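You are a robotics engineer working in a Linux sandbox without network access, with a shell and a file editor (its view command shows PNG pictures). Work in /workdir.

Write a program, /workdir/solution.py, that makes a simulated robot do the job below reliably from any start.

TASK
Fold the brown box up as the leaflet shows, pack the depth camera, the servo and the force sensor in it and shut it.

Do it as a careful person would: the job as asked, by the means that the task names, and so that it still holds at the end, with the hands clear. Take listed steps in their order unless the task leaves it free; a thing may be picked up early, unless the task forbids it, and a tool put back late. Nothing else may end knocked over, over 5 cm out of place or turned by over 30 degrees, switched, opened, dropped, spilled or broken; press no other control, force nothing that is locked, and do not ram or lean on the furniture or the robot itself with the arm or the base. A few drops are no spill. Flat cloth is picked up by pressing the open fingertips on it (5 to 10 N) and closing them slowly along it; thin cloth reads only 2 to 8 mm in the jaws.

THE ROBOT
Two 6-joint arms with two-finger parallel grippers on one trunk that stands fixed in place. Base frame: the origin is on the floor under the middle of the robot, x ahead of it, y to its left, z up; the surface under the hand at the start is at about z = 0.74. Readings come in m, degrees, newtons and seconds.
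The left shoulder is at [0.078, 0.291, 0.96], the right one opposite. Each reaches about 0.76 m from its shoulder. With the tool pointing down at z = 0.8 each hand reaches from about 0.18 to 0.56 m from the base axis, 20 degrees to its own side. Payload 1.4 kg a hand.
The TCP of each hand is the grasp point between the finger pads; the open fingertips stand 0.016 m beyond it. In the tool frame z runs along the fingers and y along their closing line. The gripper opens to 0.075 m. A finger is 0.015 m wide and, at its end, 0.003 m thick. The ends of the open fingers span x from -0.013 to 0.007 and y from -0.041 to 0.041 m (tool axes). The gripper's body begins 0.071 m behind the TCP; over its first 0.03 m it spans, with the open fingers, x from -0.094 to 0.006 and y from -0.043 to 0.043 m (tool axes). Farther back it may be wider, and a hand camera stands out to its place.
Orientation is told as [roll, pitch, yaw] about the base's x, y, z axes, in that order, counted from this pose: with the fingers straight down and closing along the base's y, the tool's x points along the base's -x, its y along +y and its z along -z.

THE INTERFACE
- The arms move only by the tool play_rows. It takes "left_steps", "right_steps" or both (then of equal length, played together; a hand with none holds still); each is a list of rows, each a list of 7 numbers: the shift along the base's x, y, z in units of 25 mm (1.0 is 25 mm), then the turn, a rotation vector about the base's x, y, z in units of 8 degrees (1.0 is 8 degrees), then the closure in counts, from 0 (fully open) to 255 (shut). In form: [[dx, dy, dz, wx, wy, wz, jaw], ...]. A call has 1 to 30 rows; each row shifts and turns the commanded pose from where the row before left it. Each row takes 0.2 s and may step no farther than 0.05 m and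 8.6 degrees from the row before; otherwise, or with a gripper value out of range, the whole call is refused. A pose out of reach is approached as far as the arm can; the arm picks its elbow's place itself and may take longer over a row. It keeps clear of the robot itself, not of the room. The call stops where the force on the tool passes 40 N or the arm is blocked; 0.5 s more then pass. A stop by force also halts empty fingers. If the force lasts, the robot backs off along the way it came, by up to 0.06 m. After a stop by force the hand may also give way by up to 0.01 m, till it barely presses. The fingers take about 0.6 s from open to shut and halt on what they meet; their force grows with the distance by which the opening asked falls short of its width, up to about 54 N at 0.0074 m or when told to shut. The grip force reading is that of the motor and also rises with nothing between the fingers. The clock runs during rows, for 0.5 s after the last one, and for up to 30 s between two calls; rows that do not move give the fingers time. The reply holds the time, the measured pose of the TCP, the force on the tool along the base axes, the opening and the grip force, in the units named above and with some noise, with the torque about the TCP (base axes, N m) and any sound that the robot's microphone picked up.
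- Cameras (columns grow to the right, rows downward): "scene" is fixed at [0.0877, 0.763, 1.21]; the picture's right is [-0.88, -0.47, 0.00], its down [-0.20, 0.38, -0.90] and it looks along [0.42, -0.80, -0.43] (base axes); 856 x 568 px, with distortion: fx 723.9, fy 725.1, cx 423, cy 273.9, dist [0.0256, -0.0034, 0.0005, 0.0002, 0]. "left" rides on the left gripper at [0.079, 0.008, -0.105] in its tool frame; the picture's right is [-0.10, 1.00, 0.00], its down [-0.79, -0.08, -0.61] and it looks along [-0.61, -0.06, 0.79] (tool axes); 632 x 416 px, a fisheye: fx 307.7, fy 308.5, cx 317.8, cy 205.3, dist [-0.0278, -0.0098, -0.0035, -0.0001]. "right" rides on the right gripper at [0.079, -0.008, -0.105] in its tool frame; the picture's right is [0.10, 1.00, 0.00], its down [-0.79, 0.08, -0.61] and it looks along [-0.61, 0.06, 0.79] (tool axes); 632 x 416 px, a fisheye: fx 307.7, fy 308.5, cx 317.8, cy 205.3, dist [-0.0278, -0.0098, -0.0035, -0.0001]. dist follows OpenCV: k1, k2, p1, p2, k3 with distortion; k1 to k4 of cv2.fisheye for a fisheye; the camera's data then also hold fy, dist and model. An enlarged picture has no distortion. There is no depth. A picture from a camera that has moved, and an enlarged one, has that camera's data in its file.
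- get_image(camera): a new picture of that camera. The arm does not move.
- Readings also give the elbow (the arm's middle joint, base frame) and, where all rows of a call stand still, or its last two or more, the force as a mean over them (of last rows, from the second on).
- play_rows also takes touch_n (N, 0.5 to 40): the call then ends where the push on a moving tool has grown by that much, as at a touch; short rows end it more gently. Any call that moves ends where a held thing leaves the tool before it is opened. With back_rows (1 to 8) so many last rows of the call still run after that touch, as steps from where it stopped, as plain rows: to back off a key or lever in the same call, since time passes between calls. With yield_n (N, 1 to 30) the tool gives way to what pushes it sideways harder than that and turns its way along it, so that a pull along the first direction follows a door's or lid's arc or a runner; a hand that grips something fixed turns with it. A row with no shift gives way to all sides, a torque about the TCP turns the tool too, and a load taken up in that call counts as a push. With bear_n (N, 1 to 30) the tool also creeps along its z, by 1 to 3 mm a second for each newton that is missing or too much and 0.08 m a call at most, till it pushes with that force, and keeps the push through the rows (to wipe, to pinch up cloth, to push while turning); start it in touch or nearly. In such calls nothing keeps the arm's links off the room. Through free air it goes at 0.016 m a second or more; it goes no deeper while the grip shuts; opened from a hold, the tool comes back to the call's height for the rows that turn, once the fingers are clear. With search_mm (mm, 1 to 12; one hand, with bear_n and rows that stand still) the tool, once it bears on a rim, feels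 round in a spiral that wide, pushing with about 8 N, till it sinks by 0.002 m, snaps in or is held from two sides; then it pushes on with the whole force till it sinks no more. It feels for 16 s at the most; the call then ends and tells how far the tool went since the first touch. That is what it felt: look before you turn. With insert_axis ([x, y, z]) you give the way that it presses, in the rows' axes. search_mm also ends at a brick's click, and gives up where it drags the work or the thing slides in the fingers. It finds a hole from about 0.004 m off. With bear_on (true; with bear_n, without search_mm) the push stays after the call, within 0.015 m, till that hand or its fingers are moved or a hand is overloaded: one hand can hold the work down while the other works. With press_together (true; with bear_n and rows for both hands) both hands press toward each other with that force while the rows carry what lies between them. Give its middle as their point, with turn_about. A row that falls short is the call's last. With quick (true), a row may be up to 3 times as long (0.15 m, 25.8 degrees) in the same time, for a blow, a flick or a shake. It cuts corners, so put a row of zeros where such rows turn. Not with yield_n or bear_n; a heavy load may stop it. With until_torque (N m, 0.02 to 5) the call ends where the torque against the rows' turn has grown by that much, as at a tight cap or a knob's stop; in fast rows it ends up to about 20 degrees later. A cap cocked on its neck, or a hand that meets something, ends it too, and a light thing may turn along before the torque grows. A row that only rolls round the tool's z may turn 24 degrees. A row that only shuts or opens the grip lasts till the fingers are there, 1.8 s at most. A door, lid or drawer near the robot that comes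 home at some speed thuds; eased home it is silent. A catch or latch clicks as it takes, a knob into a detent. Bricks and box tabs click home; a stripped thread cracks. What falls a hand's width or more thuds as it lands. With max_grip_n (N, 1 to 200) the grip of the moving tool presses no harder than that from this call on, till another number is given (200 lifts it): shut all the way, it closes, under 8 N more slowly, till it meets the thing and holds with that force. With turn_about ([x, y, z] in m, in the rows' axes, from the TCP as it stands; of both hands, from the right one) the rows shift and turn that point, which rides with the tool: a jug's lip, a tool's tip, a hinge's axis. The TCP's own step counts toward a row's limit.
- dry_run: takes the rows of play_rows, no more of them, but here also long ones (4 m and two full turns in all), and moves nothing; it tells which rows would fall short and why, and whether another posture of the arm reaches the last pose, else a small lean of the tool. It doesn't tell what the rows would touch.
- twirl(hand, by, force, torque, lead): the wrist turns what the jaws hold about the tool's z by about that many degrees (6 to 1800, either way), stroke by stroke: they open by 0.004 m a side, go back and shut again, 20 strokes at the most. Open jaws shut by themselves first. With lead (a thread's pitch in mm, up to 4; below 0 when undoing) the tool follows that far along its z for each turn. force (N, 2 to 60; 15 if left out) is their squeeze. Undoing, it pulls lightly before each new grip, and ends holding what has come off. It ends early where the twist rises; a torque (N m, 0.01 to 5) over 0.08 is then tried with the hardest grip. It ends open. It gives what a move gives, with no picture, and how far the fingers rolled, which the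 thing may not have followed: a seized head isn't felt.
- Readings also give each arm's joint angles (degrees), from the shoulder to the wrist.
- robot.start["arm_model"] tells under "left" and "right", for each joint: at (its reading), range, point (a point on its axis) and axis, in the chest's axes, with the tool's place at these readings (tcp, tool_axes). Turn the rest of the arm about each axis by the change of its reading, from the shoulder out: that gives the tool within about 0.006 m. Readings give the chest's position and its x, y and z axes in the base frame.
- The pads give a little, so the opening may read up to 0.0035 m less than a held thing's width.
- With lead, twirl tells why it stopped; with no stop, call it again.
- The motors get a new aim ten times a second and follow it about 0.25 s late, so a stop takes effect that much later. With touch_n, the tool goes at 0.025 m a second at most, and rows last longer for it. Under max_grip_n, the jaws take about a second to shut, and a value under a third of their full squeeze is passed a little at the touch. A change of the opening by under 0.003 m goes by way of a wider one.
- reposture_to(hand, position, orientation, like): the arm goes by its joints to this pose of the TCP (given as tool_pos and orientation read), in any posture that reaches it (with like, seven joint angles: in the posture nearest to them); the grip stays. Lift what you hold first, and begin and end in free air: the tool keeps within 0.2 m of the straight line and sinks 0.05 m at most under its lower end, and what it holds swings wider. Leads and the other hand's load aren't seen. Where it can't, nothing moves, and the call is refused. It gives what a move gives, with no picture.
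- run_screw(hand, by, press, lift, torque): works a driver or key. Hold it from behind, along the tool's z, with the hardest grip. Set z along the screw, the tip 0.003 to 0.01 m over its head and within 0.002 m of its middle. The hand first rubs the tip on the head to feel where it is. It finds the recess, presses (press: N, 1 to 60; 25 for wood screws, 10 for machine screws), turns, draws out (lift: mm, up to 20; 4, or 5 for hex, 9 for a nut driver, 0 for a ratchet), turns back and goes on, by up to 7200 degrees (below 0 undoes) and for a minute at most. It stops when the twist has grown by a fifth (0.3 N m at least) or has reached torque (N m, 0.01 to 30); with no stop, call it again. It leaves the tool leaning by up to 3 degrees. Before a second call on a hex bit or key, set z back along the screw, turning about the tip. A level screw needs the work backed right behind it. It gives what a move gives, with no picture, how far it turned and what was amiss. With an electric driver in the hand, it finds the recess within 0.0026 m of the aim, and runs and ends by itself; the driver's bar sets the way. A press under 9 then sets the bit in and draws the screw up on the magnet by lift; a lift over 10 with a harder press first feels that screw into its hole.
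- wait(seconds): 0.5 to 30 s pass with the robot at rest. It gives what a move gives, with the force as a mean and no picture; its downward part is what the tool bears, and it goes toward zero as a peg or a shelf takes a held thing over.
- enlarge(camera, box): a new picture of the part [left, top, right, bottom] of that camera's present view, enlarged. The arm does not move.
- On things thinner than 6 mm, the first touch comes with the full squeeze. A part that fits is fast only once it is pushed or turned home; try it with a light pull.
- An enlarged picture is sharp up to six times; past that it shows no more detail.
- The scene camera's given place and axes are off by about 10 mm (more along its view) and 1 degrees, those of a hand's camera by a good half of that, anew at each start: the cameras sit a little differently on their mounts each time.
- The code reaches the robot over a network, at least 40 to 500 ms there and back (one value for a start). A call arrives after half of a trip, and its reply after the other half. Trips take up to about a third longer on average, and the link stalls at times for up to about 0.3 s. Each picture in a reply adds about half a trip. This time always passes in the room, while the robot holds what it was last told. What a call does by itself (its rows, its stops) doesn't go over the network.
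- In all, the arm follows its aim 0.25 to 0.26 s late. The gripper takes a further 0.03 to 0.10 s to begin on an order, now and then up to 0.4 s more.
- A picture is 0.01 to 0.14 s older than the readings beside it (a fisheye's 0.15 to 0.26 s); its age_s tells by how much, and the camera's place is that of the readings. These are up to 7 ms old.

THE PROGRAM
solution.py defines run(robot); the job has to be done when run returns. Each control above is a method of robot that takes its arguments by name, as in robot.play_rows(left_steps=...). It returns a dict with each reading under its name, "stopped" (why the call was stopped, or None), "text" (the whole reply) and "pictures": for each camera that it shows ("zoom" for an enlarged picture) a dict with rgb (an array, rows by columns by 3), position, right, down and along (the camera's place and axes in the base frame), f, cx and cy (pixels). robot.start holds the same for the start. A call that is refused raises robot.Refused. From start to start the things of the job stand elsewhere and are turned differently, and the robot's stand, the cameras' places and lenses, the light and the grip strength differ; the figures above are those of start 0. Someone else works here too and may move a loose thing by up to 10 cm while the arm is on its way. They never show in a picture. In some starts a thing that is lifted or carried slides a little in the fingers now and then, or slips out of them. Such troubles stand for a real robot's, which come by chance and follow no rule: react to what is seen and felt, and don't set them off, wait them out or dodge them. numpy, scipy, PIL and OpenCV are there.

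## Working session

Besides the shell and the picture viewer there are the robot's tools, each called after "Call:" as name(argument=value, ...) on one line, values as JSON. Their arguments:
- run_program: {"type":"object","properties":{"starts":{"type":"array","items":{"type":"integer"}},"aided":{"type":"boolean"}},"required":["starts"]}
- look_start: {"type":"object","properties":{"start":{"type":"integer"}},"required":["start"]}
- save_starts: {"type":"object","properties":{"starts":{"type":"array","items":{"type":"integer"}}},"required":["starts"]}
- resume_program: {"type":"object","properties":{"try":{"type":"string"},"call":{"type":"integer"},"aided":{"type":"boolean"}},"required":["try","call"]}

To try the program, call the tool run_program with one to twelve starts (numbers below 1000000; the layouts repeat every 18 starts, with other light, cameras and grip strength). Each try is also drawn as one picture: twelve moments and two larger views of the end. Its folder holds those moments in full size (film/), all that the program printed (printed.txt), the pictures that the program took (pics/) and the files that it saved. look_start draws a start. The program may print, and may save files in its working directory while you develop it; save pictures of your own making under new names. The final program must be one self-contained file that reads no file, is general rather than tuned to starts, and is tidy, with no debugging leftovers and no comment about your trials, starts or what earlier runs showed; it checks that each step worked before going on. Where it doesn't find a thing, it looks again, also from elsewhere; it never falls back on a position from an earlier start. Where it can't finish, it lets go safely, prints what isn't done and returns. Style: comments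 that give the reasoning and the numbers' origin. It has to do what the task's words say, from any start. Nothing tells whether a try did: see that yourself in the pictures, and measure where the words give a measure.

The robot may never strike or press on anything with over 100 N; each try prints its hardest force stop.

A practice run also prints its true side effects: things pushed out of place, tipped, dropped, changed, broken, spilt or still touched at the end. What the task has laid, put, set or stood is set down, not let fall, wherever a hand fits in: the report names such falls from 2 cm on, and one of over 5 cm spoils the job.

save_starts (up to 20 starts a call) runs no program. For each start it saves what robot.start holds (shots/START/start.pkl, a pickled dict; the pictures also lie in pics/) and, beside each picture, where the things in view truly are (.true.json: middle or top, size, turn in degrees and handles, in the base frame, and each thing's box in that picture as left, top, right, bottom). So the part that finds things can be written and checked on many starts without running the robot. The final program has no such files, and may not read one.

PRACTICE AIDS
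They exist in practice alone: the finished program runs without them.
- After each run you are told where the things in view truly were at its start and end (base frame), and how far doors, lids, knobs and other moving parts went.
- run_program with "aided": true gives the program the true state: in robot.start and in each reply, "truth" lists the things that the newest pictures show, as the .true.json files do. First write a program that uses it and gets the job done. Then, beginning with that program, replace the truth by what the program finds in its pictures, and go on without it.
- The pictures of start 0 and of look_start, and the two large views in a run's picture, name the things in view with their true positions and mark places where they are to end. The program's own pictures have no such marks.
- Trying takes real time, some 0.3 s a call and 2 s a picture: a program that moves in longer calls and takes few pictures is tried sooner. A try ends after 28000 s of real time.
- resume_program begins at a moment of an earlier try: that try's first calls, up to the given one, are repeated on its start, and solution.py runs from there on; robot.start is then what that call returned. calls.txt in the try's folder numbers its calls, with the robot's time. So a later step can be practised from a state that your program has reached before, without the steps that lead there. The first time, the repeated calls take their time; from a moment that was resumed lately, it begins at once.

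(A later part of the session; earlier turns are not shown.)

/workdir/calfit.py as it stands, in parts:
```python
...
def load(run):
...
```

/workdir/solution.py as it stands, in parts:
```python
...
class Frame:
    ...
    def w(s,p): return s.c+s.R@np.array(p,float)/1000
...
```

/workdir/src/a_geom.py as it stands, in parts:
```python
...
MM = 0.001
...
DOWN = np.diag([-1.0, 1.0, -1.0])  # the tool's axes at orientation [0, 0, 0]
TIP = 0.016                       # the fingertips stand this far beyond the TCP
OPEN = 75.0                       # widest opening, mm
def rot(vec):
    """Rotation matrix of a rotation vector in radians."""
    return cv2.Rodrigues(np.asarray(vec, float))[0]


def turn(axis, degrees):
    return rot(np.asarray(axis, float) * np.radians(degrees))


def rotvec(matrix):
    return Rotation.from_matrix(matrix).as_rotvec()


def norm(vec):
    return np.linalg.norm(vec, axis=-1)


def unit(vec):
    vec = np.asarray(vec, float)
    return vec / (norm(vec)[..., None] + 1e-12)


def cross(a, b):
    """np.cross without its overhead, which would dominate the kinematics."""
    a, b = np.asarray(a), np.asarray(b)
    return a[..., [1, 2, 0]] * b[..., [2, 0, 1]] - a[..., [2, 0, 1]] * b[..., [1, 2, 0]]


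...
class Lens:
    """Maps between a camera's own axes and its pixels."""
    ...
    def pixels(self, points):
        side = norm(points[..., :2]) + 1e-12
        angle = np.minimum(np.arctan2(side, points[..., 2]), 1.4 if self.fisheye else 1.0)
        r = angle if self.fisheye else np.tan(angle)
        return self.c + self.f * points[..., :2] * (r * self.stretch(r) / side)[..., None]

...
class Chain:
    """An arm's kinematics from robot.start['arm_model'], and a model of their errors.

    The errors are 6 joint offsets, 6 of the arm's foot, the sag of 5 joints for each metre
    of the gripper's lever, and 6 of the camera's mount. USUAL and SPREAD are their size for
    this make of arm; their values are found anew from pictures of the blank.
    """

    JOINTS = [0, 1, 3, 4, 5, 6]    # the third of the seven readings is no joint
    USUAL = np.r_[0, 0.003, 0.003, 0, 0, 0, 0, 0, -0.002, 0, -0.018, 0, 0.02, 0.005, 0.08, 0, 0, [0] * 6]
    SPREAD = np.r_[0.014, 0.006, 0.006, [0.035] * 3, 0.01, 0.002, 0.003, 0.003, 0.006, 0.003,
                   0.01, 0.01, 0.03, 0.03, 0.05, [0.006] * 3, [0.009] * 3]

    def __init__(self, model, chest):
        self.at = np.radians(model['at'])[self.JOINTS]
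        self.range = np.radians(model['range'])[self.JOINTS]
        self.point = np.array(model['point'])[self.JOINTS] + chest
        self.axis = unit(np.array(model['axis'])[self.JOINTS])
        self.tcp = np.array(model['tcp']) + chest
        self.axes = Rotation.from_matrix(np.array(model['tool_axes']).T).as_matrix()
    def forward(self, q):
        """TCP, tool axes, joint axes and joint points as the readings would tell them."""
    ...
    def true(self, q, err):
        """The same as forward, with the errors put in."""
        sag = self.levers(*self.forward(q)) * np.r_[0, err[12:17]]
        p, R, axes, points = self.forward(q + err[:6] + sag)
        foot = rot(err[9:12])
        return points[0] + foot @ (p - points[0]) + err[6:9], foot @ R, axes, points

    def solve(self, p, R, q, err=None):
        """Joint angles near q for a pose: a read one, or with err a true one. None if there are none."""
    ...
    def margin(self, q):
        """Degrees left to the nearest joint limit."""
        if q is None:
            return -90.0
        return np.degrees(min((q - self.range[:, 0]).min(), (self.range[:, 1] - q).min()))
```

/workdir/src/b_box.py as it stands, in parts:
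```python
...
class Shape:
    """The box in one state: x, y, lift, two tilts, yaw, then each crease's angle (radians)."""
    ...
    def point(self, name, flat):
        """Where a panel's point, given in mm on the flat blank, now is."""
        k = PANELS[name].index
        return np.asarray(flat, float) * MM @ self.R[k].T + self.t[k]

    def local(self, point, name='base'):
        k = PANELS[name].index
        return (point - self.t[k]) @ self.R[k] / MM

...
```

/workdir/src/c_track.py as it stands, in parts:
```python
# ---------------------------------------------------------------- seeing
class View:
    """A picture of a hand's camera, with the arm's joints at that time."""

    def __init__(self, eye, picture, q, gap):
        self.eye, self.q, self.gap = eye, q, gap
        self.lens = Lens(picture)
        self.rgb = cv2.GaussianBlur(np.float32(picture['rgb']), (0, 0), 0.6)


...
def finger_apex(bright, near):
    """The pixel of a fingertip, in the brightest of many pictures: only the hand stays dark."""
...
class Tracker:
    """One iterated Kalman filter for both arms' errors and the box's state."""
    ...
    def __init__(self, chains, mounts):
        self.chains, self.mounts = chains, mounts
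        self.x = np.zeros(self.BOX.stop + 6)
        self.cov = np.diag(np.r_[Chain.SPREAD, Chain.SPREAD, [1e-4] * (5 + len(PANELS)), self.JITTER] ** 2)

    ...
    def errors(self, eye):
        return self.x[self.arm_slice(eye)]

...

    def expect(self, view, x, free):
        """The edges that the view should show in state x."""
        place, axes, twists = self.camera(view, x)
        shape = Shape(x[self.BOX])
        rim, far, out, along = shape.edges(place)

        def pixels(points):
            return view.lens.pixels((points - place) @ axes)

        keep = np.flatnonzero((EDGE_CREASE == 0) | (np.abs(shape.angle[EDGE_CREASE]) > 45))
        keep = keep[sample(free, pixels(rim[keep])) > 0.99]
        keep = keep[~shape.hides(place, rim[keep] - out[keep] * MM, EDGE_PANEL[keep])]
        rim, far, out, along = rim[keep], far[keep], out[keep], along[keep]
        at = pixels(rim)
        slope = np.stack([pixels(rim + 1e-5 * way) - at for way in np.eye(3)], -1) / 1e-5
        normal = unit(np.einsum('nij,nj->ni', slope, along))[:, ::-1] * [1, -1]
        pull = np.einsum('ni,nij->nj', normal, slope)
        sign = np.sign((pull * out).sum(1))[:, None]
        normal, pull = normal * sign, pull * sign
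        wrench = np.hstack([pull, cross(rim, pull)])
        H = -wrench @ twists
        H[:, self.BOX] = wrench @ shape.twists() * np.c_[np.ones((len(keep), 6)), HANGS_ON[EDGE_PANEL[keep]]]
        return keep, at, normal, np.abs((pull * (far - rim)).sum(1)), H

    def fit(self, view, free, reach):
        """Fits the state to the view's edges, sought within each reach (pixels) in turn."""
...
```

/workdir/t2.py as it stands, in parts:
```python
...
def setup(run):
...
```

```bash
cd /workdir; python3 - <<'EOF'
s=open('src/a_geom.py').read()
s=s.replace("0, -0.018, 0, 0.02, 0.005, 0.08, 0, 0, [0] * 6]","0.002, -0.015, 0, 0.019, 0.008, 0.04, 0.03, 0.01, [0] * 6]").replace("0.01, 0.01, 0.03, 0.03, 0.05, [0.006]","0.006, 0.008, 0.02, 0.025, 0.02, [0.006]").replace("0.003, 0.006, 0.003,\n","0.003, 0.004, 0.003,\n")
open('src/a_geom.py','w').write(s)
s=open('src/c_track.py').read()
s=s.replace("        self.x = np.zeros(self.BOX.stop + 6)\n","        self.x = np.r_[Chain.USUAL, Chain.USUAL, np.zeros(11 + len(PANELS))]\n")
s=s.replace('''    def expect(self''','''    def correct(self, H, miss, noise):
        """A plain Kalman step for measurements that differ by miss from what was expected."""
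        gain = self.cov @ H.T @ np.linalg.inv(H @ self.cov @ H.T + np.eye(len(miss)) * noise ** 2)
        self.x += gain @ miss
        self.cov -= gain @ H @ self.cov
        self.cov = (self.cov + self.cov.T) / 2

    def see_fingers(self, eye, lens, bright):
        """Ties a camera to its hand by where it sees the open fingertips."""
        at, facing = self.mounts[eye]
        mount = np.arange(17, 23) + eye * self.ARM

        def apexes(err):
            return lens.pixels((APEXES - at - err[:3]) @ rot(err[3:]) @ facing).ravel()

        now = apexes(self.x[mount])
        H = np.zeros((4, len(self.x)))
        H[:, mount] = np.array([apexes(self.x[mount] + 1e-5 * way) - now for way in np.eye(6)]).T / 1e-5
        self.correct(H, np.r_[finger_apex(bright, now[:2]), finger_apex(bright, now[2:])] - now, 0.7)

    def expect(self''')
s=s.replace('''class View:''','''APEXES = np.array([[4.7, -39.8, 16], [4.7, 39.8, 16]]) * MM    # the open fingers' corners, tool axes


class View:''')
open('src/c_track.py','w').write(s)
EOF
cat > src/d_arm.py <<'EOF'


# ---------------------------------------------------------------- moving
class Trouble(Exception):
    """A step could not be done."""


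class Aim:
    """A true pose of the TCP, the opening in mm, and the force that the hand is to exert at a point."""

    def __init__(self, p, R, gap, force=(0, 0, 0), at=None, torque=(0, 0, 0)):
        self.p, self.R, self.gap = np.asarray(p, float), R, gap
        self.force, self.torque = np.asarray(force, float), np.asarray(torque, float)
        self.at = self.p + R[:, 2] * TIP if at is None else at

    def moved(self, by):
        return Aim(self.p + by, self.R, self.gap, self.force, self.at + by, self.torque)


def tip_aim(point, R, gap, finger=None, force=(0, 0, 0), torque=(0, 0, 0)):
    """Puts at point the middle between the fingertips, or the pad's end that lies toward finger."""
    side = 0 if finger is None else np.sign(R[:, 1] @ finger)
    return Aim(point - R @ [0, side * gap / 2 * MM, TIP], R, gap, force, point, torque)


class Arm:
    STIFFNESS = np.array([300, 380, 380, 15, 11, 11])     # of the joints, N m per radian

    def __init__(self, name, eye, tracker):
        self.name, self.eye, self.tracker, self.chain = name, eye, tracker, tracker.chains[eye]
        self.side = 1 - 2 * eye

    def read(self, reply):
        name = self.name
        self.read_p = np.array(reply[name + '_tool_pos'])
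        self.read_R = Rotation.from_euler('xyz', reply[name + '_orientation'], degrees=True).as_matrix() @ DOWN
        joints = np.radians(reply[name + '_joint angles'])[Chain.JOINTS]
        q = self.chain.solve(self.read_p, self.read_R, joints)
        self.q = joints if q is None else q
        self.force = np.array(reply.get(name + '_mean force', reply[name + '_contact_force']))
        self.torque = np.array(reply[name + '_ft_torque'])
        self.gap, self.grip = reply[name + '_finger_gap'] / MM, reply[name + '_finger_force']

    def resync(self):
        """After a stop the robot goes on from where the hand is."""
        self.told_p, self.told_R, self.told_q = self.read_p, self.read_R, self.q

    def pose(self, q=None):
        return self.chain.true(self.q if q is None else q, self.tracker.errors(self.eye))[:2]

    def tip(self, finger=None):
        p, R = self.pose()
        side = 0 if finger is None else np.sign(R[:, 1] @ finger)
        return p + R @ [0, side * self.gap / 2 * MM, TIP]

    def joints(self, aim, near=None):
        return self.chain.solve(aim.p, aim.R, self.q if near is None else near, self.tracker.errors(self.eye))

    def strain(self, q, aim):
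        """How far the command must lead the soft joints for the hand to exert the aim's force."""
        axes, points = self.chain.forward(q)[2:]
        return (axes * (cross(aim.at - points, aim.force) + aim.torque)).sum(1) / self.STIFFNESS

    def rows(self, way, step, swing):
        """Rows through a way of (joint angles, opening)."""
        rows = []
        for q, gap in way:
            p, R = self.chain.forward(q)[:2]
            shift, spin = p - self.told_p, np.degrees(rotvec(R @ self.told_R.T))
            count = int(max(norm(shift) / (step * MM), norm(spin) / swing)) + 1
            for k in range(1, count + 1):
                now = self.told_gap + (gap - self.told_gap) * k / count
                rows.append([*shift / count / 0.025, *spin / count / 8, np.clip(255 * (1 - now / OPEN), 0, 255)])
            self.told_p, self.told_R, self.told_q, self.told_gap = p, R, q, gap
        return np.array(rows).tolist()


class Rig:
    """Both arms and their cameras."""

    def __init__(self, robot, start):
        self.robot = robot
        names = ('left', 'right')
        self.tracker = Tracker([Chain(start['arm_model'][n], start['chest position']) for n in names], [])
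        self.arms = [Arm(name, eye, self.tracker) for eye, name in enumerate(names)]
        self.take(start)
        for arm in self.arms:
            arm.resync()
            arm.told_gap = OPEN
            picture = start['pictures'][arm.name]
            axes = Rotation.from_matrix(np.transpose([picture[k] for k in ('right', 'down', 'along')]))
            self.tracker.mounts.append((arm.read_R.T @ (picture['position'] - arm.read_p),
                                        arm.read_R.T @ axes.as_matrix()))

    def take(self, reply):
        for arm in self.arms:
            arm.read(reply)
        return reply

    def wait(self, seconds=0.5):
        self.take(self.robot.wait(seconds=seconds))

    def play(self, ways, step=40, swing=8, **options):
        """Plays ways of joint angles for one or both arms. False if it was cut short."""
        rows = {arm: arm.rows(way, step, swing) for arm, way in ways.items()}
        count = max(map(len, rows.values()))
        for own in rows.values():
            own += [[0] * 6 + own[-1][6:]] * (count - len(own))
        for first in range(0, count, 30):
            steps = {arm.name + '_steps': own[first:first + 30] for arm, own in rows.items()}
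            reply = self.take(self.robot.play_rows(**steps, **options))
            if reply['stopped'] or 'out of reach' in reply['text']:
                for arm in ways:
                    arm.resync()
                return False
        return True

    def way(self, arm, aims, extra=0):
        way, q = [], arm.q
        for aim in aims:
            q = arm.joints(aim, q)
            if arm.chain.margin(q) < 0:
                raise Trouble(f'the {arm.name} arm cannot reach its place')
            way.append((q + arm.strain(q, aim) + extra, aim.gap))
        return way

    def move(self, arm, *aims, extra=0, **options):
        return self.play({arm: self.way(arm, aims, extra)}, **options)

    def settle(self, arm, aim, within=0.7):
        """In free air: makes up for the joints' friction. Returns the command's lead."""
        q = arm.joints(aim)
        for _ in range(3):
            self.wait()
            if norm(arm.pose()[0] - aim.p) < within * MM:
                break
            self.play({arm: [(arm.told_q + np.clip(q - arm.q, -0.05, 0.05), aim.gap)]})
        return arm.told_q - q

    def picture(self, arm):
        reply = self.take(self.robot.get_image(camera=arm.name))
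        return View(arm.eye, reply['pictures'][arm.name], arm.q, arm.gap)
EOF
cat > t4.py <<'EOF'
from t2 import *
for s in (6,2,11):
    T,V,free=setup(f'015_start{s}'); T.JITTER=np.r_[[0.5 * MM] * 3, [0.002] * 3]
    for e in (0,1): T.see_fingers(e,[v for v in V if v.eye==e][0].lens,np.max([v.rgb.max(2) for v in V if v.eye==e],0))
    J=[]
    for v in V:
        p0=T.chains[v.eye].true(v.q,T.errors(v.eye))[0]
        T.x,T.cov=T.fit(v,free[v.eye],(36,24,14,8,4,3,3))[:2]
        J.append(norm(T.chains[v.eye].true(v.q,T.errors(v.eye))[0]+T.x[-6:-3]-p0)*1000)
    print(np.array(J).round(1))
    st=pickle.load(open(f'shots/{s}/start.pkl','rb'))
    for P in st['pictures'].values(): del P['rgb']
    pickle.dump(dict(x=T.x,cov=T.cov,start=st,free=[np.uint8(f) for f in free]),open(f'cal{s}.pkl','wb'))
EOF
python3 t4.py
cat > dev.py <<'EOF'

# ======== development helpers (not part of the final program)
import pickle,zlib,base64
LOG=open('log.txt','w'); REC=[]; TRUTH={}
NAMES={'front wall':'front','wall top':'top','inner wall':'inner','back wall':'back','lid':'lid','lid flap':'flap'}
for _s,_n in ((1,'right'),(-1,'left')):
    for _a,_b in (('side','side'),('front ear','front ear'),('back ear','back ear'),('lid wing','wing')): NAMES[_n+' '+_a]=(_b,_s)
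def log(*a):
    print(*[np.round(x,1).tolist() if isinstance(x,np.ndarray) else (round(float(x),2) if isinstance(x,float) else x) for x in a],file=LOG,flush=True)
def ang():
    b=TRUTH.get('brown box',{'centre':0,'yaw':0,'tilt':0})
    return '| '+' '.join('%s=%.0f'%(''.join(w[0] for w in k.split()),t['now']) for k,t in sorted(TRUTH.items()) if 'now' in t and abs(t['now'])>1.5)+' %s %s t%s'%(b['centre'],b['yaw'],b['tilt'])
_take=Rig.take
def take(self,reply):
    for t in reply.get('truth',[]): TRUTH[t['name'].replace('brown box ','')]=t
    self.clock=reply['clock']
    extra=[l[:150] for l in reply['text'].split('\n') if l and not l.startswith(('left_','right_','clock','chest','stops so far','stopped in','left joints allow','right joints allow','picture'))]
    if extra and 'pictures' not in reply or reply['stopped'] or (extra and not reply.get('pictures')): log('TEXT',reply['stopped'],extra)
    return _take(self,reply)
Rig.take=take
def picture(self,arm):
    reply=self.take(self.robot.get_image(camera=arm.name)); P=reply['pictures'][arm.name]
    REC.append(dict(eye=arm.eye,pic=P,q=arm.q,gap=arm.gap,truth=dict(TRUTH),qs=[a.q for a in self.arms],gaps=[a.gap for a in self.arms],x=self.tracker.x.copy(),cov=self.tracker.cov.copy()))
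    pickle.dump(REC[-1],open('view%03d.pkl'%len(REC),'wb'))
    return View(arm.eye,P,arm.q,arm.gap)
Rig.picture=picture
def true_state(T=TRUTH):
    b=T['brown box']; x=np.zeros(5+len(PANELS)); x[:2]=b['centre'][:2]; x[5]=np.radians(b['yaw'])
    for k,n in NAMES.items():
        if k in T: x[5+PANELS[n].index]=np.radians(T[k]['now'])
    return x
def devrig(robot):
    D=pickle.loads(zlib.decompress(base64.b64decode(BLOB)))
    g=Rig(robot,D['start']); g.tracker.x,g.tracker.cov=D['x'],D['cov']; g.free=[np.float32(f) for f in D['free']]
    g.take(robot.get_image(camera='scene'))
    for a in g.arms: a.resync(); a.told_gap=a.gap if a.grip<3 else 0
    return g
def ori(S,az,lu=0,lv=0):
    return rot(Z*S.state[5])@rot(np.radians([-lv,lu,0]))@turn(Z,az+180)@DOWN
def zoom(g,p,w=110):
    P=pickle.loads(zlib.decompress(base64.b64decode(BLOB)))['start']['pictures']['scene']; c=Lens(P).pixels((p-P['position'])@np.transpose([P[k] for k in ('right','down','along')]))
    g.robot.enlarge(camera='scene',box=[int(c[0]-w),int(c[1]-w*.75),int(c[0]+w),int(c[1]+w*.55)]); g.take(g.robot.get_image(camera='scene'))
EOF
cat > mk.py <<'EOF'
import sys,zlib,base64
s=''.join(open(f'src/{f}.py').read() for f in ('a_geom','b_box','c_track','d_arm'))+open('dev.py').read()
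s+='BLOB=%r\n'%base64.b64encode(zlib.compress(open(f'cal{sys.argv[1]}.pkl','rb').read())).decode()
for f in sys.argv[2:]: s+=open(f).read()
open('solution.py','w').write(s); compile(s,'s','exec')
EOF
cat > e8.py <<'EOF'
def run(robot):
    g=devrig(robot); L,R=g.arms; S=Shape(true_state()); U=S.R[0][:,0]
    def st(t):
        z=S.R[0].T@R.pose()[1][:,2]
        log(t,S.local(R.tip(U)),S.local(R.tip(-U)),'roll',np.degrees(np.arcsin(z[:2])),'f',S.R[0].T@R.force,(S.R[0].T@R.torque)[1],'g',R.gap,R.grip,ang())
    P=lambda u,z:S.point('base',[u,0,z])
    for bite in range(3):
        S=Shape(true_state()); th=S.angle[PANELS['side',1].index]; e=91.6+45*np.cos(np.radians(th))
        if bite==0:
            a=tip_aim(P(e+4,4),ori(S,90,5),75,U)
            g.move(R,a.moved(Z*.05),a); lead=g.settle(R,a); st('over')
            g.move(R,tip_aim(P(e+4,0),ori(S,90,5),75,U,-6*Z)); g.wait(); st('touch')
            r0=1.5
        else:
            a=tip_aim(P(e+4,7),ori(S,90,0),75,U); g.move(R,a.moved(Z*.05),a); g.settle(R,a); r0=0
        ui=e+4-75
        g.move(R,tip_aim(P(ui,3),ori(S,90,r0),75,-U,-8*Z)); st('rest')
        a=tip_aim(P(ui+4,3),ori(S,90,r0),67,-U,-8*Z); a.gap=0
        g.move(R,a,max_grip_n=15); g.wait(1); st('shut')
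        gap=R.gap
        for r in ([0,0,3,6,9,12,15,18,21,24,27,30] if bite==0 else [0,0,8,16,24,30,36,42,48]):
            a=tip_aim(P(ui+4,3+3*np.sin(np.radians(r))),ori(S,90,r0-r),R.gap,-U,-18*Z,torque=-S.R[0][:,1]*min(r/12,1)*0.25); a.gap=0
            g.move(R,a); st(r)
            if R.gap<gap-12: break
            gap=R.gap
        else:
            g.wait(3); st('held')
        p,o=R.pose(); g.play({R:[(R.told_q,75)]}); g.wait(); st('open')
        g.move(R,Aim(p,o,75),Aim(p-o[:,2]*0.05,o,75)); st('off')
    g.wait(); g.picture(R)
EOF
python3 mk.py 6 e8.py
```

```text
[5.  0.5 0.5 1.2 0.9 0.7 0.6 1.4 0.6 0.9 1.  0.5 0.3 0.7 1.3 1.4 1.3 1.1 1.1 0.7 4.  0.7 1.  0.2 1.8 1.1 1.5 1.3 0.5 0.5 0.4 0.7 1.  0.2 0.7 0.6 0.6 0.3 0.4 0.6]
[2.8 1.  1.3 1.1 1.1 1.1 1.9 1.4 0.5 0.9 0.4 0.6 0.9 0.2 0.9 0.9 0.3 0.7 0.3 1.  2.8 1.3 0.8 2.1 0.6 0.9 0.2 0.6 0.7 0.5 0.9 0.3 0.7 1.  0.7 1.  0.9 1.3 1.1 0.4]
[3.6 0.7 1.6 1.6 1.6 0.8 0.7 0.8 0.6 0.4 0.4 0.8 0.9 0.4 1.8 1.4 1.  0.8 0.6 0.7 4.7 1.1 0.6 1.8 2.3 0.2 0.5 0.4 0.4 0.5 0.2 0.6 0.2 0.5 0.8 0.3 0.4 1.  0.8 0.6]
```

Call:
run_program(starts=[6], aided=true)

```text
start 6: the program crashed; ended at 0 s after 1 calls; force stops 0; side effects: none; picture: runs/016_start6/film.png
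truly, at the start (base frame, m): brown box middle [0.382, -0.057, 0.741], turned -156.0 degrees; depth camera middle [0.273, -0.378, 0.75], turned -25.0 degrees; brown box inside top [0.382, -0.059, 0.743], turned -156.0 degrees; servo middle [0.338, 0.31, 0.75], turned -15.0 degrees; force sensor middle [0.208, 0.145, 0.749], turned -21.0 degrees; brown box right back ear middle [0.316, -0.188, 0.741], turned to 0.0 degrees (shut 90.0, open 0.0); brown box right lid wing middle [0.362, -0.265, 0.741], turned to 0.0 degrees (shut 90.0, open 0.0); brown box back wall middle [0.42, -0.141, 0.741], turned to -0.0 degrees (shut 90.0, open 0.0); brown box right side middle [0.278, -0.105, 0.741], turned to 0.0 degrees (shut 90.0, open 0.0); brown box lid middle [0.455, -0.22, 0.741], turned to -0.0 degrees (shut 90.0, open 0.0); brown box inner wall middle [0.323, 0.073, 0.741], turned to 0.0 degrees (shut 90.0, open 0.0); brown box lid flap middle [0.489, -0.295, 0.741], turned to 0.0 degrees (shut 90.0, open 0.0); brown box wall top middle [0.333, 0.05, 0.741], turned to -0.0 degrees (shut 90.0, open 0.0); brown box front wall middle [0.344, 0.026, 0.741], turned to -0.0 degrees (shut 90.0, open 0.0); brown box right front ear middle [0.239, -0.019, 0.741], turned to -0.0 degrees (shut 90.0, open 0.0); brown box left back ear middle [0.523, -0.094, 0.741], turned to 0.0 degrees (shut 90.0, open 0.0)
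truly, at the end (base frame, m): brown box middle [0.382, -0.057, 0.741], turned -156.0 degrees; depth camera middle [0.273, -0.378, 0.75], turned -25.0 degrees; brown box inside top [0.382, -0.059, 0.743], turned -156.0 degrees; servo middle [0.338, 0.31, 0.75], turned -15.0 degrees; force sensor middle [0.208, 0.145, 0.749], turned -21.0 degrees; brown box right back ear middle [0.316, -0.188, 0.741], turned to 0.0 degrees (shut 90.0, open 0.0); brown box right lid wing middle [0.362, -0.265, 0.741], turned to 0.0 degrees (shut 90.0, open 0.0); brown box back wall middle [0.42, -0.141, 0.741], turned to -0.0 degrees (shut 90.0, open 0.0); brown box right side middle [0.278, -0.105, 0.741], turned to 0.0 degrees (shut 90.0, open 0.0); brown box lid middle [0.455, -0.22, 0.741], turned to -0.0 degrees (shut 90.0, open 0.0); brown box inner wall middle [0.323, 0.073, 0.741], turned to 0.0 degrees (shut 90.0, open 0.0); brown box lid flap middle [0.489, -0.295, 0.741], turned to 0.0 degrees (shut 90.0, open 0.0); brown box wall top middle [0.333, 0.05, 0.741], turned to -0.0 degrees (shut 90.0, open 0.0); brown box front wall middle [0.344, 0.026, 0.741], turned to -0.0 degrees (shut 90.0, open 0.0); brown box right front ear middle [0.239, -0.019, 0.741], turned to -0.0 degrees (shut 90.0, open 0.0); brown box left back ear middle [0.523, -0.094, 0.741], turned to 0.0 degrees (shut 90.0, open 0.0)
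truly, parts that move: brown box right back ear turns from 90 (shut) to 0 (open) degrees: 0 at the start, 0 to 0 on the way, 0 at the end; brown box right lid wing turns from 90 (shut) to 0 (open) degrees: 0 at the start, 0 to 0 on the way, 0 at the end; brown box back wall turns from 90 (shut) to 0 (open) degrees: -0 at the start, -0 to -0 on the way, -0 at the end; brown box right side turns from 90 (shut) to 0 (open) degrees: 0 at the start, 0 to 0 on the way, 0 at the end; brown box lid turns from 90 (shut) to 0 (open) degrees: -0 at the start, -0 to -0 on the way, -0 at the end; brown box inner wall turns from 90 (shut) to 0 (open) degrees: 0 at the start, 0 to 0 on the way, 0 at the end; brown box lid flap turns from 90 (shut) to 0 (open) degrees: 0 at the start, 0 to 0 on the way, 0 at the end; brown box wall top turns from 90 (shut) to 0 (open) degrees: -0 at the start, -0 to -0 on the way, -0 at the end
Traceback (most recent call last):
  File "solution.py", line 631, in run
    g=devrig(robot); L,R=g.arms; S=Shape(true_state()); U=S.R[0][:,0]
  File "solution.py", line 621, in devrig
    g.take(robot.get_image(camera='scene'))
    ~~~~~~^^^^^^^^^^^^^^^^^^^^^^^^^^^^^^^^^
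  File "solution.py", line 602, in take
    self.clock=reply['clock']
               ~~~~~^^^^^^^^^
KeyError: 'clock'
```

```bash
cd /workdir; cat runs/016*/log.txt runs/016*/printed.txt
```

```text
Traceback (most recent call last):
  File "solution.py", line 631, in run
    g=devrig(robot); L,R=g.arms; S=Shape(true_state()); U=S.R[0][:,0]
  File "solution.py", line 621, in devrig
    g.take(robot.get_image(camera='scene'))
    ~~~~~~^^^^^^^^^^^^^^^^^^^^^^^^^^^^^^^^^
  File "solution.py", line 602, in take
    self.clock=reply['clock']
               ~~~~~^^^^^^^^^
KeyError: 'clock'
```

```bash
cd /workdir; python3 - <<'EOF'
s=open('src/d_arm.py').read()
s=s.replace("reply = self.take(self.robot.get_image(camera=arm.name))","reply = self.robot.get_image(camera=arm.name)")
open('src/d_arm.py','w').write(s)
s=open('dev.py').read()
s=s.replace("    self.clock=reply['clock']\n","    if 'clock' not in reply: return reply\n    self.clock=reply['clock']\n")
s=s.replace("    g.take(robot.get_image(camera='scene'))\n    for a","    g.take(robot.start); g.take(robot.get_image(camera='scene')); g.wait()\n    for a")
open('dev.py','w').write(s)
EOF
cat > fake.py <<'EOF'
# kinematic dry test of solution.py: no physics, only catches crashes / unreachable poses
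import sys,pickle,json,glob,runpy,os,numpy as np
from scipy.spatial.transform import Rotation as Rot
s=sys.argv[1]; st=pickle.load(open(f'shots/{s}/start.pkl','rb')); T=[]
for f in glob.glob(f'shots/{s}/pics/*.true.json'): t=json.load(open(f)); T+=t if isinstance(t,list) else t['things']
os.makedirs('/tmp/fk',exist_ok=True); os.chdir('/tmp/fk'); M=runpy.run_path('/workdir/solution.py')
class R:
    Refused=ValueError
    def __init__(s): s.start=dict(st,truth=T); s.r=dict(s.start,text=''); del s.r['pictures']; s.K={n:M['Chain'](st['arm_model'][n],st['chest position']) for n in('left','right')}
    def wait(s,seconds): s.r['clock']+=seconds+.3; return s.r
    def get_image(s,camera): return dict(pictures=st['pictures'],truth=T,text='',stopped=None)
    def enlarge(s,**k): pass
    def play_rows(s,**k):
        for n in s.K:
            for r in k.get(n+'_steps',[]):
                r=np.array(r); assert np.linalg.norm(r[:3])<=2 and np.linalg.norm(r[3:6])<=1.075 and 0<=r[6]<=255,r
                p=s.r[n+'_tool_pos']+r[:3]*.025; O=Rot.from_rotvec(r[3:6]*8,degrees=True)*Rot.from_euler('xyz',s.r[n+'_orientation'],degrees=True)
                q=s.K[n].solve(p,O.as_matrix()@M['DOWN'],np.radians(s.r[n+'_joint angles'])[[0,1,3,4,5,6]])
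                if s.K[n].margin(q)<0: print('LIMIT',n,None if q is None else np.degrees(q).round())
                s.r.update({n+'_tool_pos':p,n+'_orientation':O.as_euler('xyz',degrees=True),n+'_finger_gap':.075*(1-r[6]/255)})
                if q is not None: s.r[n+'_joint angles']=np.insert(np.degrees(q),2,0)
        s.r['clock']+=.8+.2*len(k.get('left_steps') or k['right_steps']); return s.r
r=R(); M['run'](r); print('ok',r.r['clock'])
EOF
python3 mk.py 6 e8.py; python3 fake.py 6 | tail -5
```

```text
Traceback (most recent call last):
  File "/workdir/fake.py", line 23, in <module>
    r=R(); M['run'](r); print('ok',r.r['clock'])
           ~~~~~~~~^^^
  File "/workdir/solution.py", line 653, in run
    g.move(R,a); st(r)
    ~~~~~~^^^^^
  File "/workdir/solution.py", line 572, in move
    return self.play({arm: self.way(arm, aims, extra)}, **options)
                           ~~~~~~~~^^^^^^^^^^^^^^^^^^
  File "/workdir/solution.py", line 567, in way
    raise Trouble(f'the {arm.name} arm cannot reach its place')
<run_path>.Trouble: the right arm cannot reach its place
```

Call:
run_program(starts=[6], aided=true)

```text
start 6: the program ran to its end; ended at 68 s after 54 calls; force stops 0; side effects: none; picture: runs/017_start6/film.png
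truly, at the start (base frame, m): brown box middle [0.382, -0.057, 0.741], turned -156.0 degrees; depth camera middle [0.273, -0.378, 0.75], turned -25.0 degrees; brown box inside top [0.382, -0.059, 0.743], turned -156.0 degrees; servo middle [0.338, 0.31, 0.75], turned -15.0 degrees; force sensor middle [0.208, 0.145, 0.749], turned -21.0 degrees; brown box right back ear middle [0.316, -0.188, 0.741], turned to 0.0 degrees (shut 90.0, open 0.0); brown box right lid wing middle [0.362, -0.265, 0.741], turned to 0.0 degrees (shut 90.0, open 0.0); brown box back wall middle [0.42, -0.141, 0.741], turned to -0.0 degrees (shut 90.0, open 0.0); brown box right side middle [0.278, -0.105, 0.741], turned to 0.0 degrees (shut 90.0, open 0.0); brown box lid middle [0.455, -0.22, 0.741], turned to -0.0 degrees (shut 90.0, open 0.0); brown box inner wall middle [0.323, 0.073, 0.741], turned to 0.0 degrees (shut 90.0, open 0.0); brown box lid flap middle [0.489, -0.295, 0.741], turned to 0.0 degrees (shut 90.0, open 0.0); brown box wall top middle [0.333, 0.05, 0.741], turned to -0.0 degrees (shut 90.0, open 0.0); brown box front wall middle [0.344, 0.026, 0.741], turned to -0.0 degrees (shut 90.0, open 0.0); brown box right front ear middle [0.239, -0.019, 0.741], turned to -0.0 degrees (shut 90.0, open 0.0); brown box left back ear middle [0.523, -0.094, 0.741], turned to 0.0 degrees (shut 90.0, open 0.0)
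truly, at the end (base frame, m): brown box middle [0.436, -0.054, 0.742], turned -164.0 degrees; depth camera middle [0.273, -0.378, 0.75], turned -25.0 degrees; brown box inside top [0.436, -0.056, 0.743], turned -164.0 degrees; servo middle [0.338, 0.31, 0.75], turned -15.0 degrees; force sensor middle [0.208, 0.145, 0.749], turned -21.0 degrees; brown box right side middle [0.326, -0.085, 0.742], turned to 1.6 degrees (shut 90.0, open 0.0); brown box right front ear middle [0.3, 0.006, 0.742], turned to 0.2 degrees (shut 90.0, open 0.0); brown box right back ear middle [0.351, -0.173, 0.742], turned to 0.1 degrees (shut 90.0, open 0.0); brown box front wall middle [0.411, 0.034, 0.742], turned to 0.2 degrees (shut 90.0, open 0.0); brown box back wall middle [0.461, -0.142, 0.742], turned to 0.0 degrees (shut 90.0, open 0.0); brown box wall top middle [0.404, 0.059, 0.742], turned to 0.0 degrees (shut 90.0, open 0.0); brown box inner wall middle [0.397, 0.084, 0.742], turned to -0.0 degrees (shut 90.0, open 0.0); brown box right lid wing middle [0.385, -0.256, 0.742], turned to 0.2 degrees (shut 90.0, open 0.0); brown box lid middle [0.484, -0.225, 0.742], turned to -0.0 degrees (shut 90.0, open 0.0); brown box left side middle [0.546, -0.023, 0.742], turned to 0.1 degrees (shut 90.0, open 0.0); brown box left front ear middle [0.52, 0.068, 0.742], turned to 0.2 degrees (shut 90.0, open 0.0)
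truly, parts that move: brown box right back ear turns from 90 (shut) to 0 (open) degrees: 0 at the start, 0 to 0.1 on the way, 0.1 at the end; brown box right lid wing turns from 90 (shut) to 0 (open) degrees: 0 at the start, 0 to 0.2 on the way, 0.2 at the end; brown box back wall turns from 90 (shut) to 0 (open) degrees: -0 at the start, -0 to 0.2 on the way, 0 at the end; brown box right side turns from 90 (shut) to 0 (open) degrees: 0 at the start, 0 to 16.6 on the way, 1.6 at the end; brown box lid turns from 90 (shut) to 0 (open) degrees: -0 at the start, -0.1 to -0 on the way, -0 at the end; brown box inner wall turns from 90 (shut) to 0 (open) degrees: 0 at the start, 0 to 0 on the way, -0 at the end; brown box lid flap turns from 90 (shut) to 0 (open) degrees: 0 at the start, 0 to 0 on the way, 0 at the end; brown box wall top turns from 90 (shut) to 0 (open) degrees: -0 at the start, -0 to -0 on the way, 0 at the end
```

```bash
cd /workdir; cat runs/017*/log.txt runs/017*/printed.txt
```

```text
over [138.6, -1.4, 4.1] [63.9, -2.0, 11.0] roll [-5.3, 0.1] f [3.5, 2.0, 0.3] 0.0 g 75.1 0.0 |  [0.382, -0.057, 0.741] -156.0 t0
touch [140.2, -1.7, -0.5] [65.4, -1.8, 6.1] roll [-5.0, -0.6] f [0.4, -0.3, 3.6] -0.19 g 75.0 0.1 |  [0.382, -0.057, 0.741] -156.0 t0
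rest [141.2, -1.7, -0.6] [66.2, -1.7, 2.1] roll [-2.0, -0.7] f [2.6, 0.8, 2.6] -0.02 g 75.0 0.1 |  [0.382, -0.057, 0.741] -156.0 t0
shut [132.2, -2.3, 1.6] [85.3, -2.1, 1.9] roll [-0.3, -0.8] f [1.3, -1.2, 10.0] 0.03 g 46.9 6.5 | rs=3 [0.385, -0.057, 0.741] -156.0 t0
0 [131.2, -2.4, 2.3] [89.2, -2.1, 0.9] roll [1.8, -0.9] f [6.4, -1.9, 18.5] 0.6 g 42.0 12.0 | rs=5 [0.386, -0.056, 0.741] -156.0 t0
0 [131.0, -2.4, 2.6] [89.2, -2.0, 0.6] roll [2.7, -0.8] f [5.6, -2.0, 22.8] 0.72 g 41.9 11.4 | rs=5 [0.386, -0.056, 0.741] -156.0 t0
3 [130.5, -2.4, 4.7] [88.7, -2.0, 0.9] roll [5.2, -1.0] f [5.7, -1.3, 20.1] 0.72 g 41.9 11.4 | rs=8 [0.386, -0.057, 0.741] -156.0 t0
6 [130.0, -2.7, 7.3] [88.6, -2.3, 1.3] roll [8.3, -1.1] f [5.7, -0.2, 16.2] 0.58 g 41.9 11.3 | rs=11 [0.386, -0.057, 0.741] -156.0 t0
9 [129.0, -2.8, 9.5] [87.9, -2.4, 1.4] roll [11.2, -0.8] f [6.8, -1.0, 15.7] 0.61 g 41.9 11.8 | rs=14 [0.386, -0.057, 0.741] -156.0 t0
12 [128.4, -3.2, 11.9] [87.7, -2.7, 1.8] roll [13.8, -1.2] f [6.3, -0.7, 12.7] 0.45 g 41.9 11.8 | rs=17 [0.386, -0.057, 0.741] -156.0 t0
15 [113.6, -4.0, 9.0] [89.3, -3.7, 2.1] roll [15.9, -1.3] f [2.8, 0.5, 7.8] 0.01 g 25.2 0.0 |  [0.385, -0.057, 0.741] -156.0 t0
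TEXT None ["right hand out of reach, approached as far as the arm can: row 1 (row 1: the arm can't take that pose from this posture; short by 0.0 m and 4.0 degree"]
open [156.3, -3.4, 28.2] [87.0, -1.5, 2.3] roll [20.5, -1.1] f [2.6, -1.9, 10.4] 0.32 g 74.0 0.1 |  [0.386, -0.058, 0.741] -157.0 t0
TEXT None ['right hand out of reach, approached as far as the arm can: row 3 (row 3: the arm would meet the other arm; short by 0.021 m and 0.0 degrees)']
off [98.4, -11.5, 21.5] [25.5, -11.6, 6.3] roll [11.8, -1.5] f [0.4, -0.2, -2.2] -0.05 g 74.5 0.0 | rs=2 [0.405, -0.053, 0.741] -159.0 t0
TEXT None ['right hand out of reach, approached as far as the arm can: row 1 (row 1: the arm would meet the other arm; short by 0.023 m and 6.0 degrees)']
TEXT None ['right hand out of reach, approached as far as the arm can: row 1 (row 1: the arm would meet the other arm; short by 0.008 m and 4.0 degrees)']
TEXT None ['right hand out of reach, approached as far as the arm can: row 1 (row 1: the arm would meet the other arm; short by 0.009 m and 4.0 degrees)']
TEXT None ['right hand out of reach, approached as far as the arm can: row 1 (row 1: the arm would meet the other arm; short by 0.009 m and 4.0 degrees)']
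rest [145.6, -0.6, 4.4] [71.2, -2.8, 2.0] roll [1.9, -0.9] f [0.3, -1.8, 7.2] 0.37 g 74.4 0.1 | rs=2 [0.404, -0.055, 0.741] -159.0 t0
shut [127.0, -1.6, 2.9] [91.2, -1.8, 2.1] roll [1.3, -0.7] f [0.7, -1.0, 5.2] 0.06 g 35.8 0.1 |  [0.411, -0.052, 0.742] -160.0 t0
0 [112.9, -2.0, 2.4] [93.6, -1.8, 1.3] roll [3.3, -0.9] f [5.0, -0.9, 15.3] 0.3 g 19.3 0.2 |  [0.409, -0.053, 0.742] -160.0 t0
open [142.9, -1.1, 7.3] [68.3, 0.1, 2.5] roll [3.7, -0.6] f [3.3, 0.5, 3.7] 0.01 g 74.7 0.1 |  [0.433, -0.053, 0.741] -164.0 t0
off [132.4, -2.3, 50.9] [57.6, -1.2, 48.4] roll [1.9, -1.4] f [-0.1, -0.7, -2.4] 0.03 g 74.8 0.1 |  [0.434, -0.053, 0.741] -164.0 t0
TEXT None ['right hand out of reach, approached as far as the arm can: row 1 (row 1: the arm would meet the other arm; short by 0.011 m and 2.0 degrees)']
rest [145.6, -0.2, 3.7] [70.9, 0.2, 1.8] roll [1.4, 0.2] f [1.4, 1.3, 5.9] 0.09 g 74.8 0.1 |  [0.434, -0.053, 0.741] -164.0 t0
shut [120.1, -2.2, 1.8] [86.5, -2.0, 1.6] roll [0.3, -0.1] f [0.1, 0.3, 5.8] 0.1 g 33.6 1.2 |  [0.43, -0.053, 0.741] -163.0 t0
0 [107.5, -1.2, 1.5] [89.2, -0.8, 0.6] roll [2.8, -0.4] f [4.3, -0.4, 16.3] 0.35 g 18.3 0.0 |  [0.429, -0.053, 0.741] -163.0 t0
open [157.4, -1.5, 10.4] [84.3, 1.1, 0.3] roll [7.8, -0.6] f [8.4, -2.5, 25.2] 0.88 g 73.8 0.0 | rs=2 [0.433, -0.054, 0.741] -164.0 t0
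TEXT None ['right hand out of reach, approached as far as the arm can: row 3 (row 3: the arm would meet the other arm; short by 0.015 m and 0.0 degrees)']
off [133.5, -3.7, 35.1] [58.7, -0.5, 31.3] roll [2.9, -0.7] f [-0.5, -1.2, -2.4] 0.0 g 74.9 0.1 | rs=2 [0.436, -0.054, 0.742] -164.0 t0
```

```bash
cd /workdir
cat >> dev.py <<'EOF'
def jmove(g,arm,aim):
    q0,q1=arm.q,arm.joints(aim,np.radians([0,30,80,60,90,0])); assert arm.chain.margin(q1)>0,np.degrees(q1); n=int(np.abs(q1-q0).max()/0.1)+1
    return g.play({arm:[(q0+(q1-q0)*k/n,aim.gap) for k in range(1,n+1)]})
def park(g,arm): jmove(g,arm,Aim([.25,.42*arm.side,.98],DOWN,75))
EOF
cat > e8.py <<'EOF'
def run(robot):
    g=devrig(robot); L,R=g.arms; S=Shape(true_state()); U=S.R[0][:,0]
    park(g,L)
    eye=np.array(robot.start['pictures']['scene']['position']); p=np.array([.33,-.15,.9]); d=unit(eye-p-Z*.08); z=unit(-Z+d*d[2])
    for k in (0,1):
        Os=[np.array([cross(s*d,z),s*d,z] if k==0 else [s*d,cross(z,s*d),z]).T for s in (1,-1)]
        O=max(Os,key=lambda O:R.chain.margin(R.joints(Aim(p+Z*.08+z*.08,O,75),np.radians([0,30,80,60,90,0]))))
        try: jmove(g,R,Aim(p+Z*.08+z*.08,O,75)); g.wait(); zoom(g,p+Z*.08,160); pickle.dump(R.pose(),open(f'hand{k}.pkl','wb'))
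        except Exception as e: log(e)
    def st(t):
        z=S.R[0].T@R.pose()[1][:,1]
        log(t,S.local(R.tip(U)),S.local(R.tip(-U)),'roll',np.degrees(np.arcsin(z[2])),'f',S.R[0].T@R.force,'g',R.gap,R.grip,ang())
    P=lambda u,z:S.point('base',[u,0,z])
    O=lambda r:turn(S.R[0][:,1],r)@ori(S,90,0,15)
    for bite in range(3):
        S=Shape(true_state()); th=S.angle[PANELS['side',1].index]; e=91.6+45*np.cos(np.radians(th))
        r0=2.3 if th<8 else 0
        a=tip_aim(P(e+3-75,8),O(r0),75,-U)
        jmove(g,R,a.moved(Z*.05)); g.move(R,a); g.settle(R,a); st('over')
        g.move(R,tip_aim(P(e+3-75,3),O(r0),75,-U,-15*Z)); st('touch')
        def hold(r,t):
            a=tip_aim(R.tip(-U),O(r),R.gap,-U,-28*Z,torque=-S.R[0][:,1]*t); a.gap=R.told_gap; return a
        g.move(R,hold(r0,-.2)); st('press')
        g.play({R:[(R.told_q,0)]},max_grip_n=12); g.wait(.5); st('shut')
        gap=R.gap
        for r in ([6,12,18,24,30,36] if bite==0 else [8,16,24,30,36]):
            try: g.move(R,hold(r0-r,.25),swing=3); st(r)
            except Trouble: log('reach'); break
            if R.gap<gap-12 or TRUTH['right side']['now']>105: break
            gap=R.gap
        p,o=R.pose(); g.move(R,Aim(p,o,75),Aim(p-o[:,2]*0.05,o,75)); st('off'); g.wait(); g.picture(R); st('later')
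EOF
python3 mk.py 6 e8.py; python3 fake.py 6 | tail -5; grep -c reach /tmp/fk/log.txt; head -3 /tmp/fk/log.txt
```

```text
ok 60.400000000000006
1
over [139.5, 0.0, 5.0] [64.6, 0.0, 8.0] roll -2.3 f [0.6, -0.4, 0.2] g 75.0 0.0 |  [0.382, -0.057, 0.741] -156.0 t0
touch [157.1, 4.2, -2.8] [82.2, 5.2, -4.6] roll 1.4 f [0.6, -0.4, 0.2] g 75.0 0.0 |  [0.382, -0.057, 0.741] -156.0 t0
press [185.5, 12.9, -11.4] [110.6, 14.5, -16.0] roll 3.56 f [0.6, -0.4, 0.2] g 75.0 0.0 |  [0.382, -0.057, 0.741] -156.0 t0
```

Call:
run_program(starts=[6], aided=true)

```text
start 6: the program crashed; ended at 42 s after 29 calls; force stops 0; side effects: kit is still touched; picture: runs/018_start6/film.png
truly, at the start (base frame, m): brown box middle [0.382, -0.057, 0.741], turned -156.0 degrees; depth camera middle [0.273, -0.378, 0.75], turned -25.0 degrees; brown box inside top [0.382, -0.059, 0.743], turned -156.0 degrees; servo middle [0.338, 0.31, 0.75], turned -15.0 degrees; force sensor middle [0.208, 0.145, 0.749], turned -21.0 degrees; brown box right back ear middle [0.316, -0.188, 0.741], turned to 0.0 degrees (shut 90.0, open 0.0); brown box right lid wing middle [0.362, -0.265, 0.741], turned to 0.0 degrees (shut 90.0, open 0.0); brown box back wall middle [0.42, -0.141, 0.741], turned to -0.0 degrees (shut 90.0, open 0.0); brown box right side middle [0.278, -0.105, 0.741], turned to 0.0 degrees (shut 90.0, open 0.0); brown box lid middle [0.455, -0.22, 0.741], turned to -0.0 degrees (shut 90.0, open 0.0); brown box inner wall middle [0.323, 0.073, 0.741], turned to 0.0 degrees (shut 90.0, open 0.0); brown box lid flap middle [0.489, -0.295, 0.741], turned to 0.0 degrees (shut 90.0, open 0.0); brown box wall top middle [0.333, 0.05, 0.741], turned to -0.0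 degrees (shut 90.0, open 0.0); brown box front wall middle [0.344, 0.026, 0.741], turned to -0.0 degrees (shut 90.0, open 0.0); brown box right front ear middle [0.239, -0.019, 0.741], turned to -0.0 degrees (shut 90.0, open 0.0); brown box left back ear middle [0.523, -0.094, 0.741], turned to 0.0 degrees (shut 90.0, open 0.0)
truly, at the end (base frame, m): brown box middle [0.377, -0.06, 0.741], turned -156.0 degrees; depth camera middle [0.273, -0.378, 0.75], turned -25.0 degrees; brown box inside top [0.378, -0.061, 0.743], turned -156.0 degrees; servo middle [0.338, 0.31, 0.75], turned -15.0 degrees; force sensor middle [0.208, 0.145, 0.749], turned -21.0 degrees; brown box right side middle [0.279, -0.104, 0.757], turned to 45.0 degrees (shut 90.0, open 0.0); brown box right back ear middle [0.317, -0.187, 0.757], turned to 0.3 degrees (shut 90.0, open 0.0); brown box right front ear middle [0.24, -0.019, 0.757], turned to -0.0 degrees (shut 90.0, open 0.0); brown box back wall middle [0.415, -0.143, 0.742], turned to 0.2 degrees (shut 90.0, open 0.0); brown box front wall middle [0.339, 0.024, 0.742], turned to 0.2 degrees (shut 90.0, open 0.0); brown box wall top middle [0.328, 0.047, 0.742], turned to -0.0 degrees (shut 90.0, open 0.0); brown box right lid wing middle [0.358, -0.268, 0.742], turned to 0.0 degrees (shut 90.0, open 0.0); brown box inner wall middle [0.318, 0.07, 0.742], turned to -0.0 degrees (shut 90.0, open 0.0); brown box lid middle [0.451, -0.222, 0.742], turned to -0.2 degrees (shut 90.0, open 0.0); brown box left side middle [0.481, -0.013, 0.742], turned to 0.0 degrees (shut 90.0, open 0.0); brown box left back ear middle [0.519, -0.096, 0.742], turned to 0.1 degrees (shut 90.0, open 0.0)
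truly, parts that move: brown box right back ear turns from 90 (shut) to 0 (open) degrees: 0 at the start, 0 to 0.3 on the way, 0.3 at the end; brown box right lid wing turns from 90 (shut) to 0 (open) degrees: 0 at the start, 0 to 0 on the way, 0 at the end; brown box back wall turns from 90 (shut) to 0 (open) degrees: -0 at the start, -0 to 0.2 on the way, 0.2 at the end; brown box right side turns from 90 (shut) to 0 (open) degrees: 0 at the start, 0 to 45.3 on the way, 45 at the end; brown box lid turns from 90 (shut) to 0 (open) degrees: -0 at the start, -0.2 to -0 on the way, -0.2 at the end; brown box inner wall turns from 90 (shut) to 0 (open) degrees: 0 at the start, 0 to 0 on the way, -0 at the end; brown box lid flap turns from 90 (shut) to 0 (open) degrees: 0 at the start, 0 to 0 on the way, 0 at the end; brown box wall top turns from 90 (shut) to 0 (open) degrees: -0 at the start, -0 to -0 on the way, -0 at the end
Traceback (most recent call last):
  File "solution.py", line 665, in run
    p,o=R.pose(); g.move(R,Aim(p,o,75),Aim(p-o[:,2]*0.05,o,75)); st('off'); g.wait(); g.picture(R); st('later')
                  ~~~~~~^^^^^^^^^^^^^^^^^^^^^^^^^^^^^^^^^^^^^^^
  File "solution.py", line 572, in move
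    return self.play({arm: self.way(arm, aims, extra)}, **options)
                           ~~~~~~~~^^^^^^^^^^^^^^^^^^
  File "solution.py", line 567, in way
    raise Trouble(f'the {arm.name} arm cannot reach its place')
<run_path>.Trouble: the right arm cannot reach its place
```

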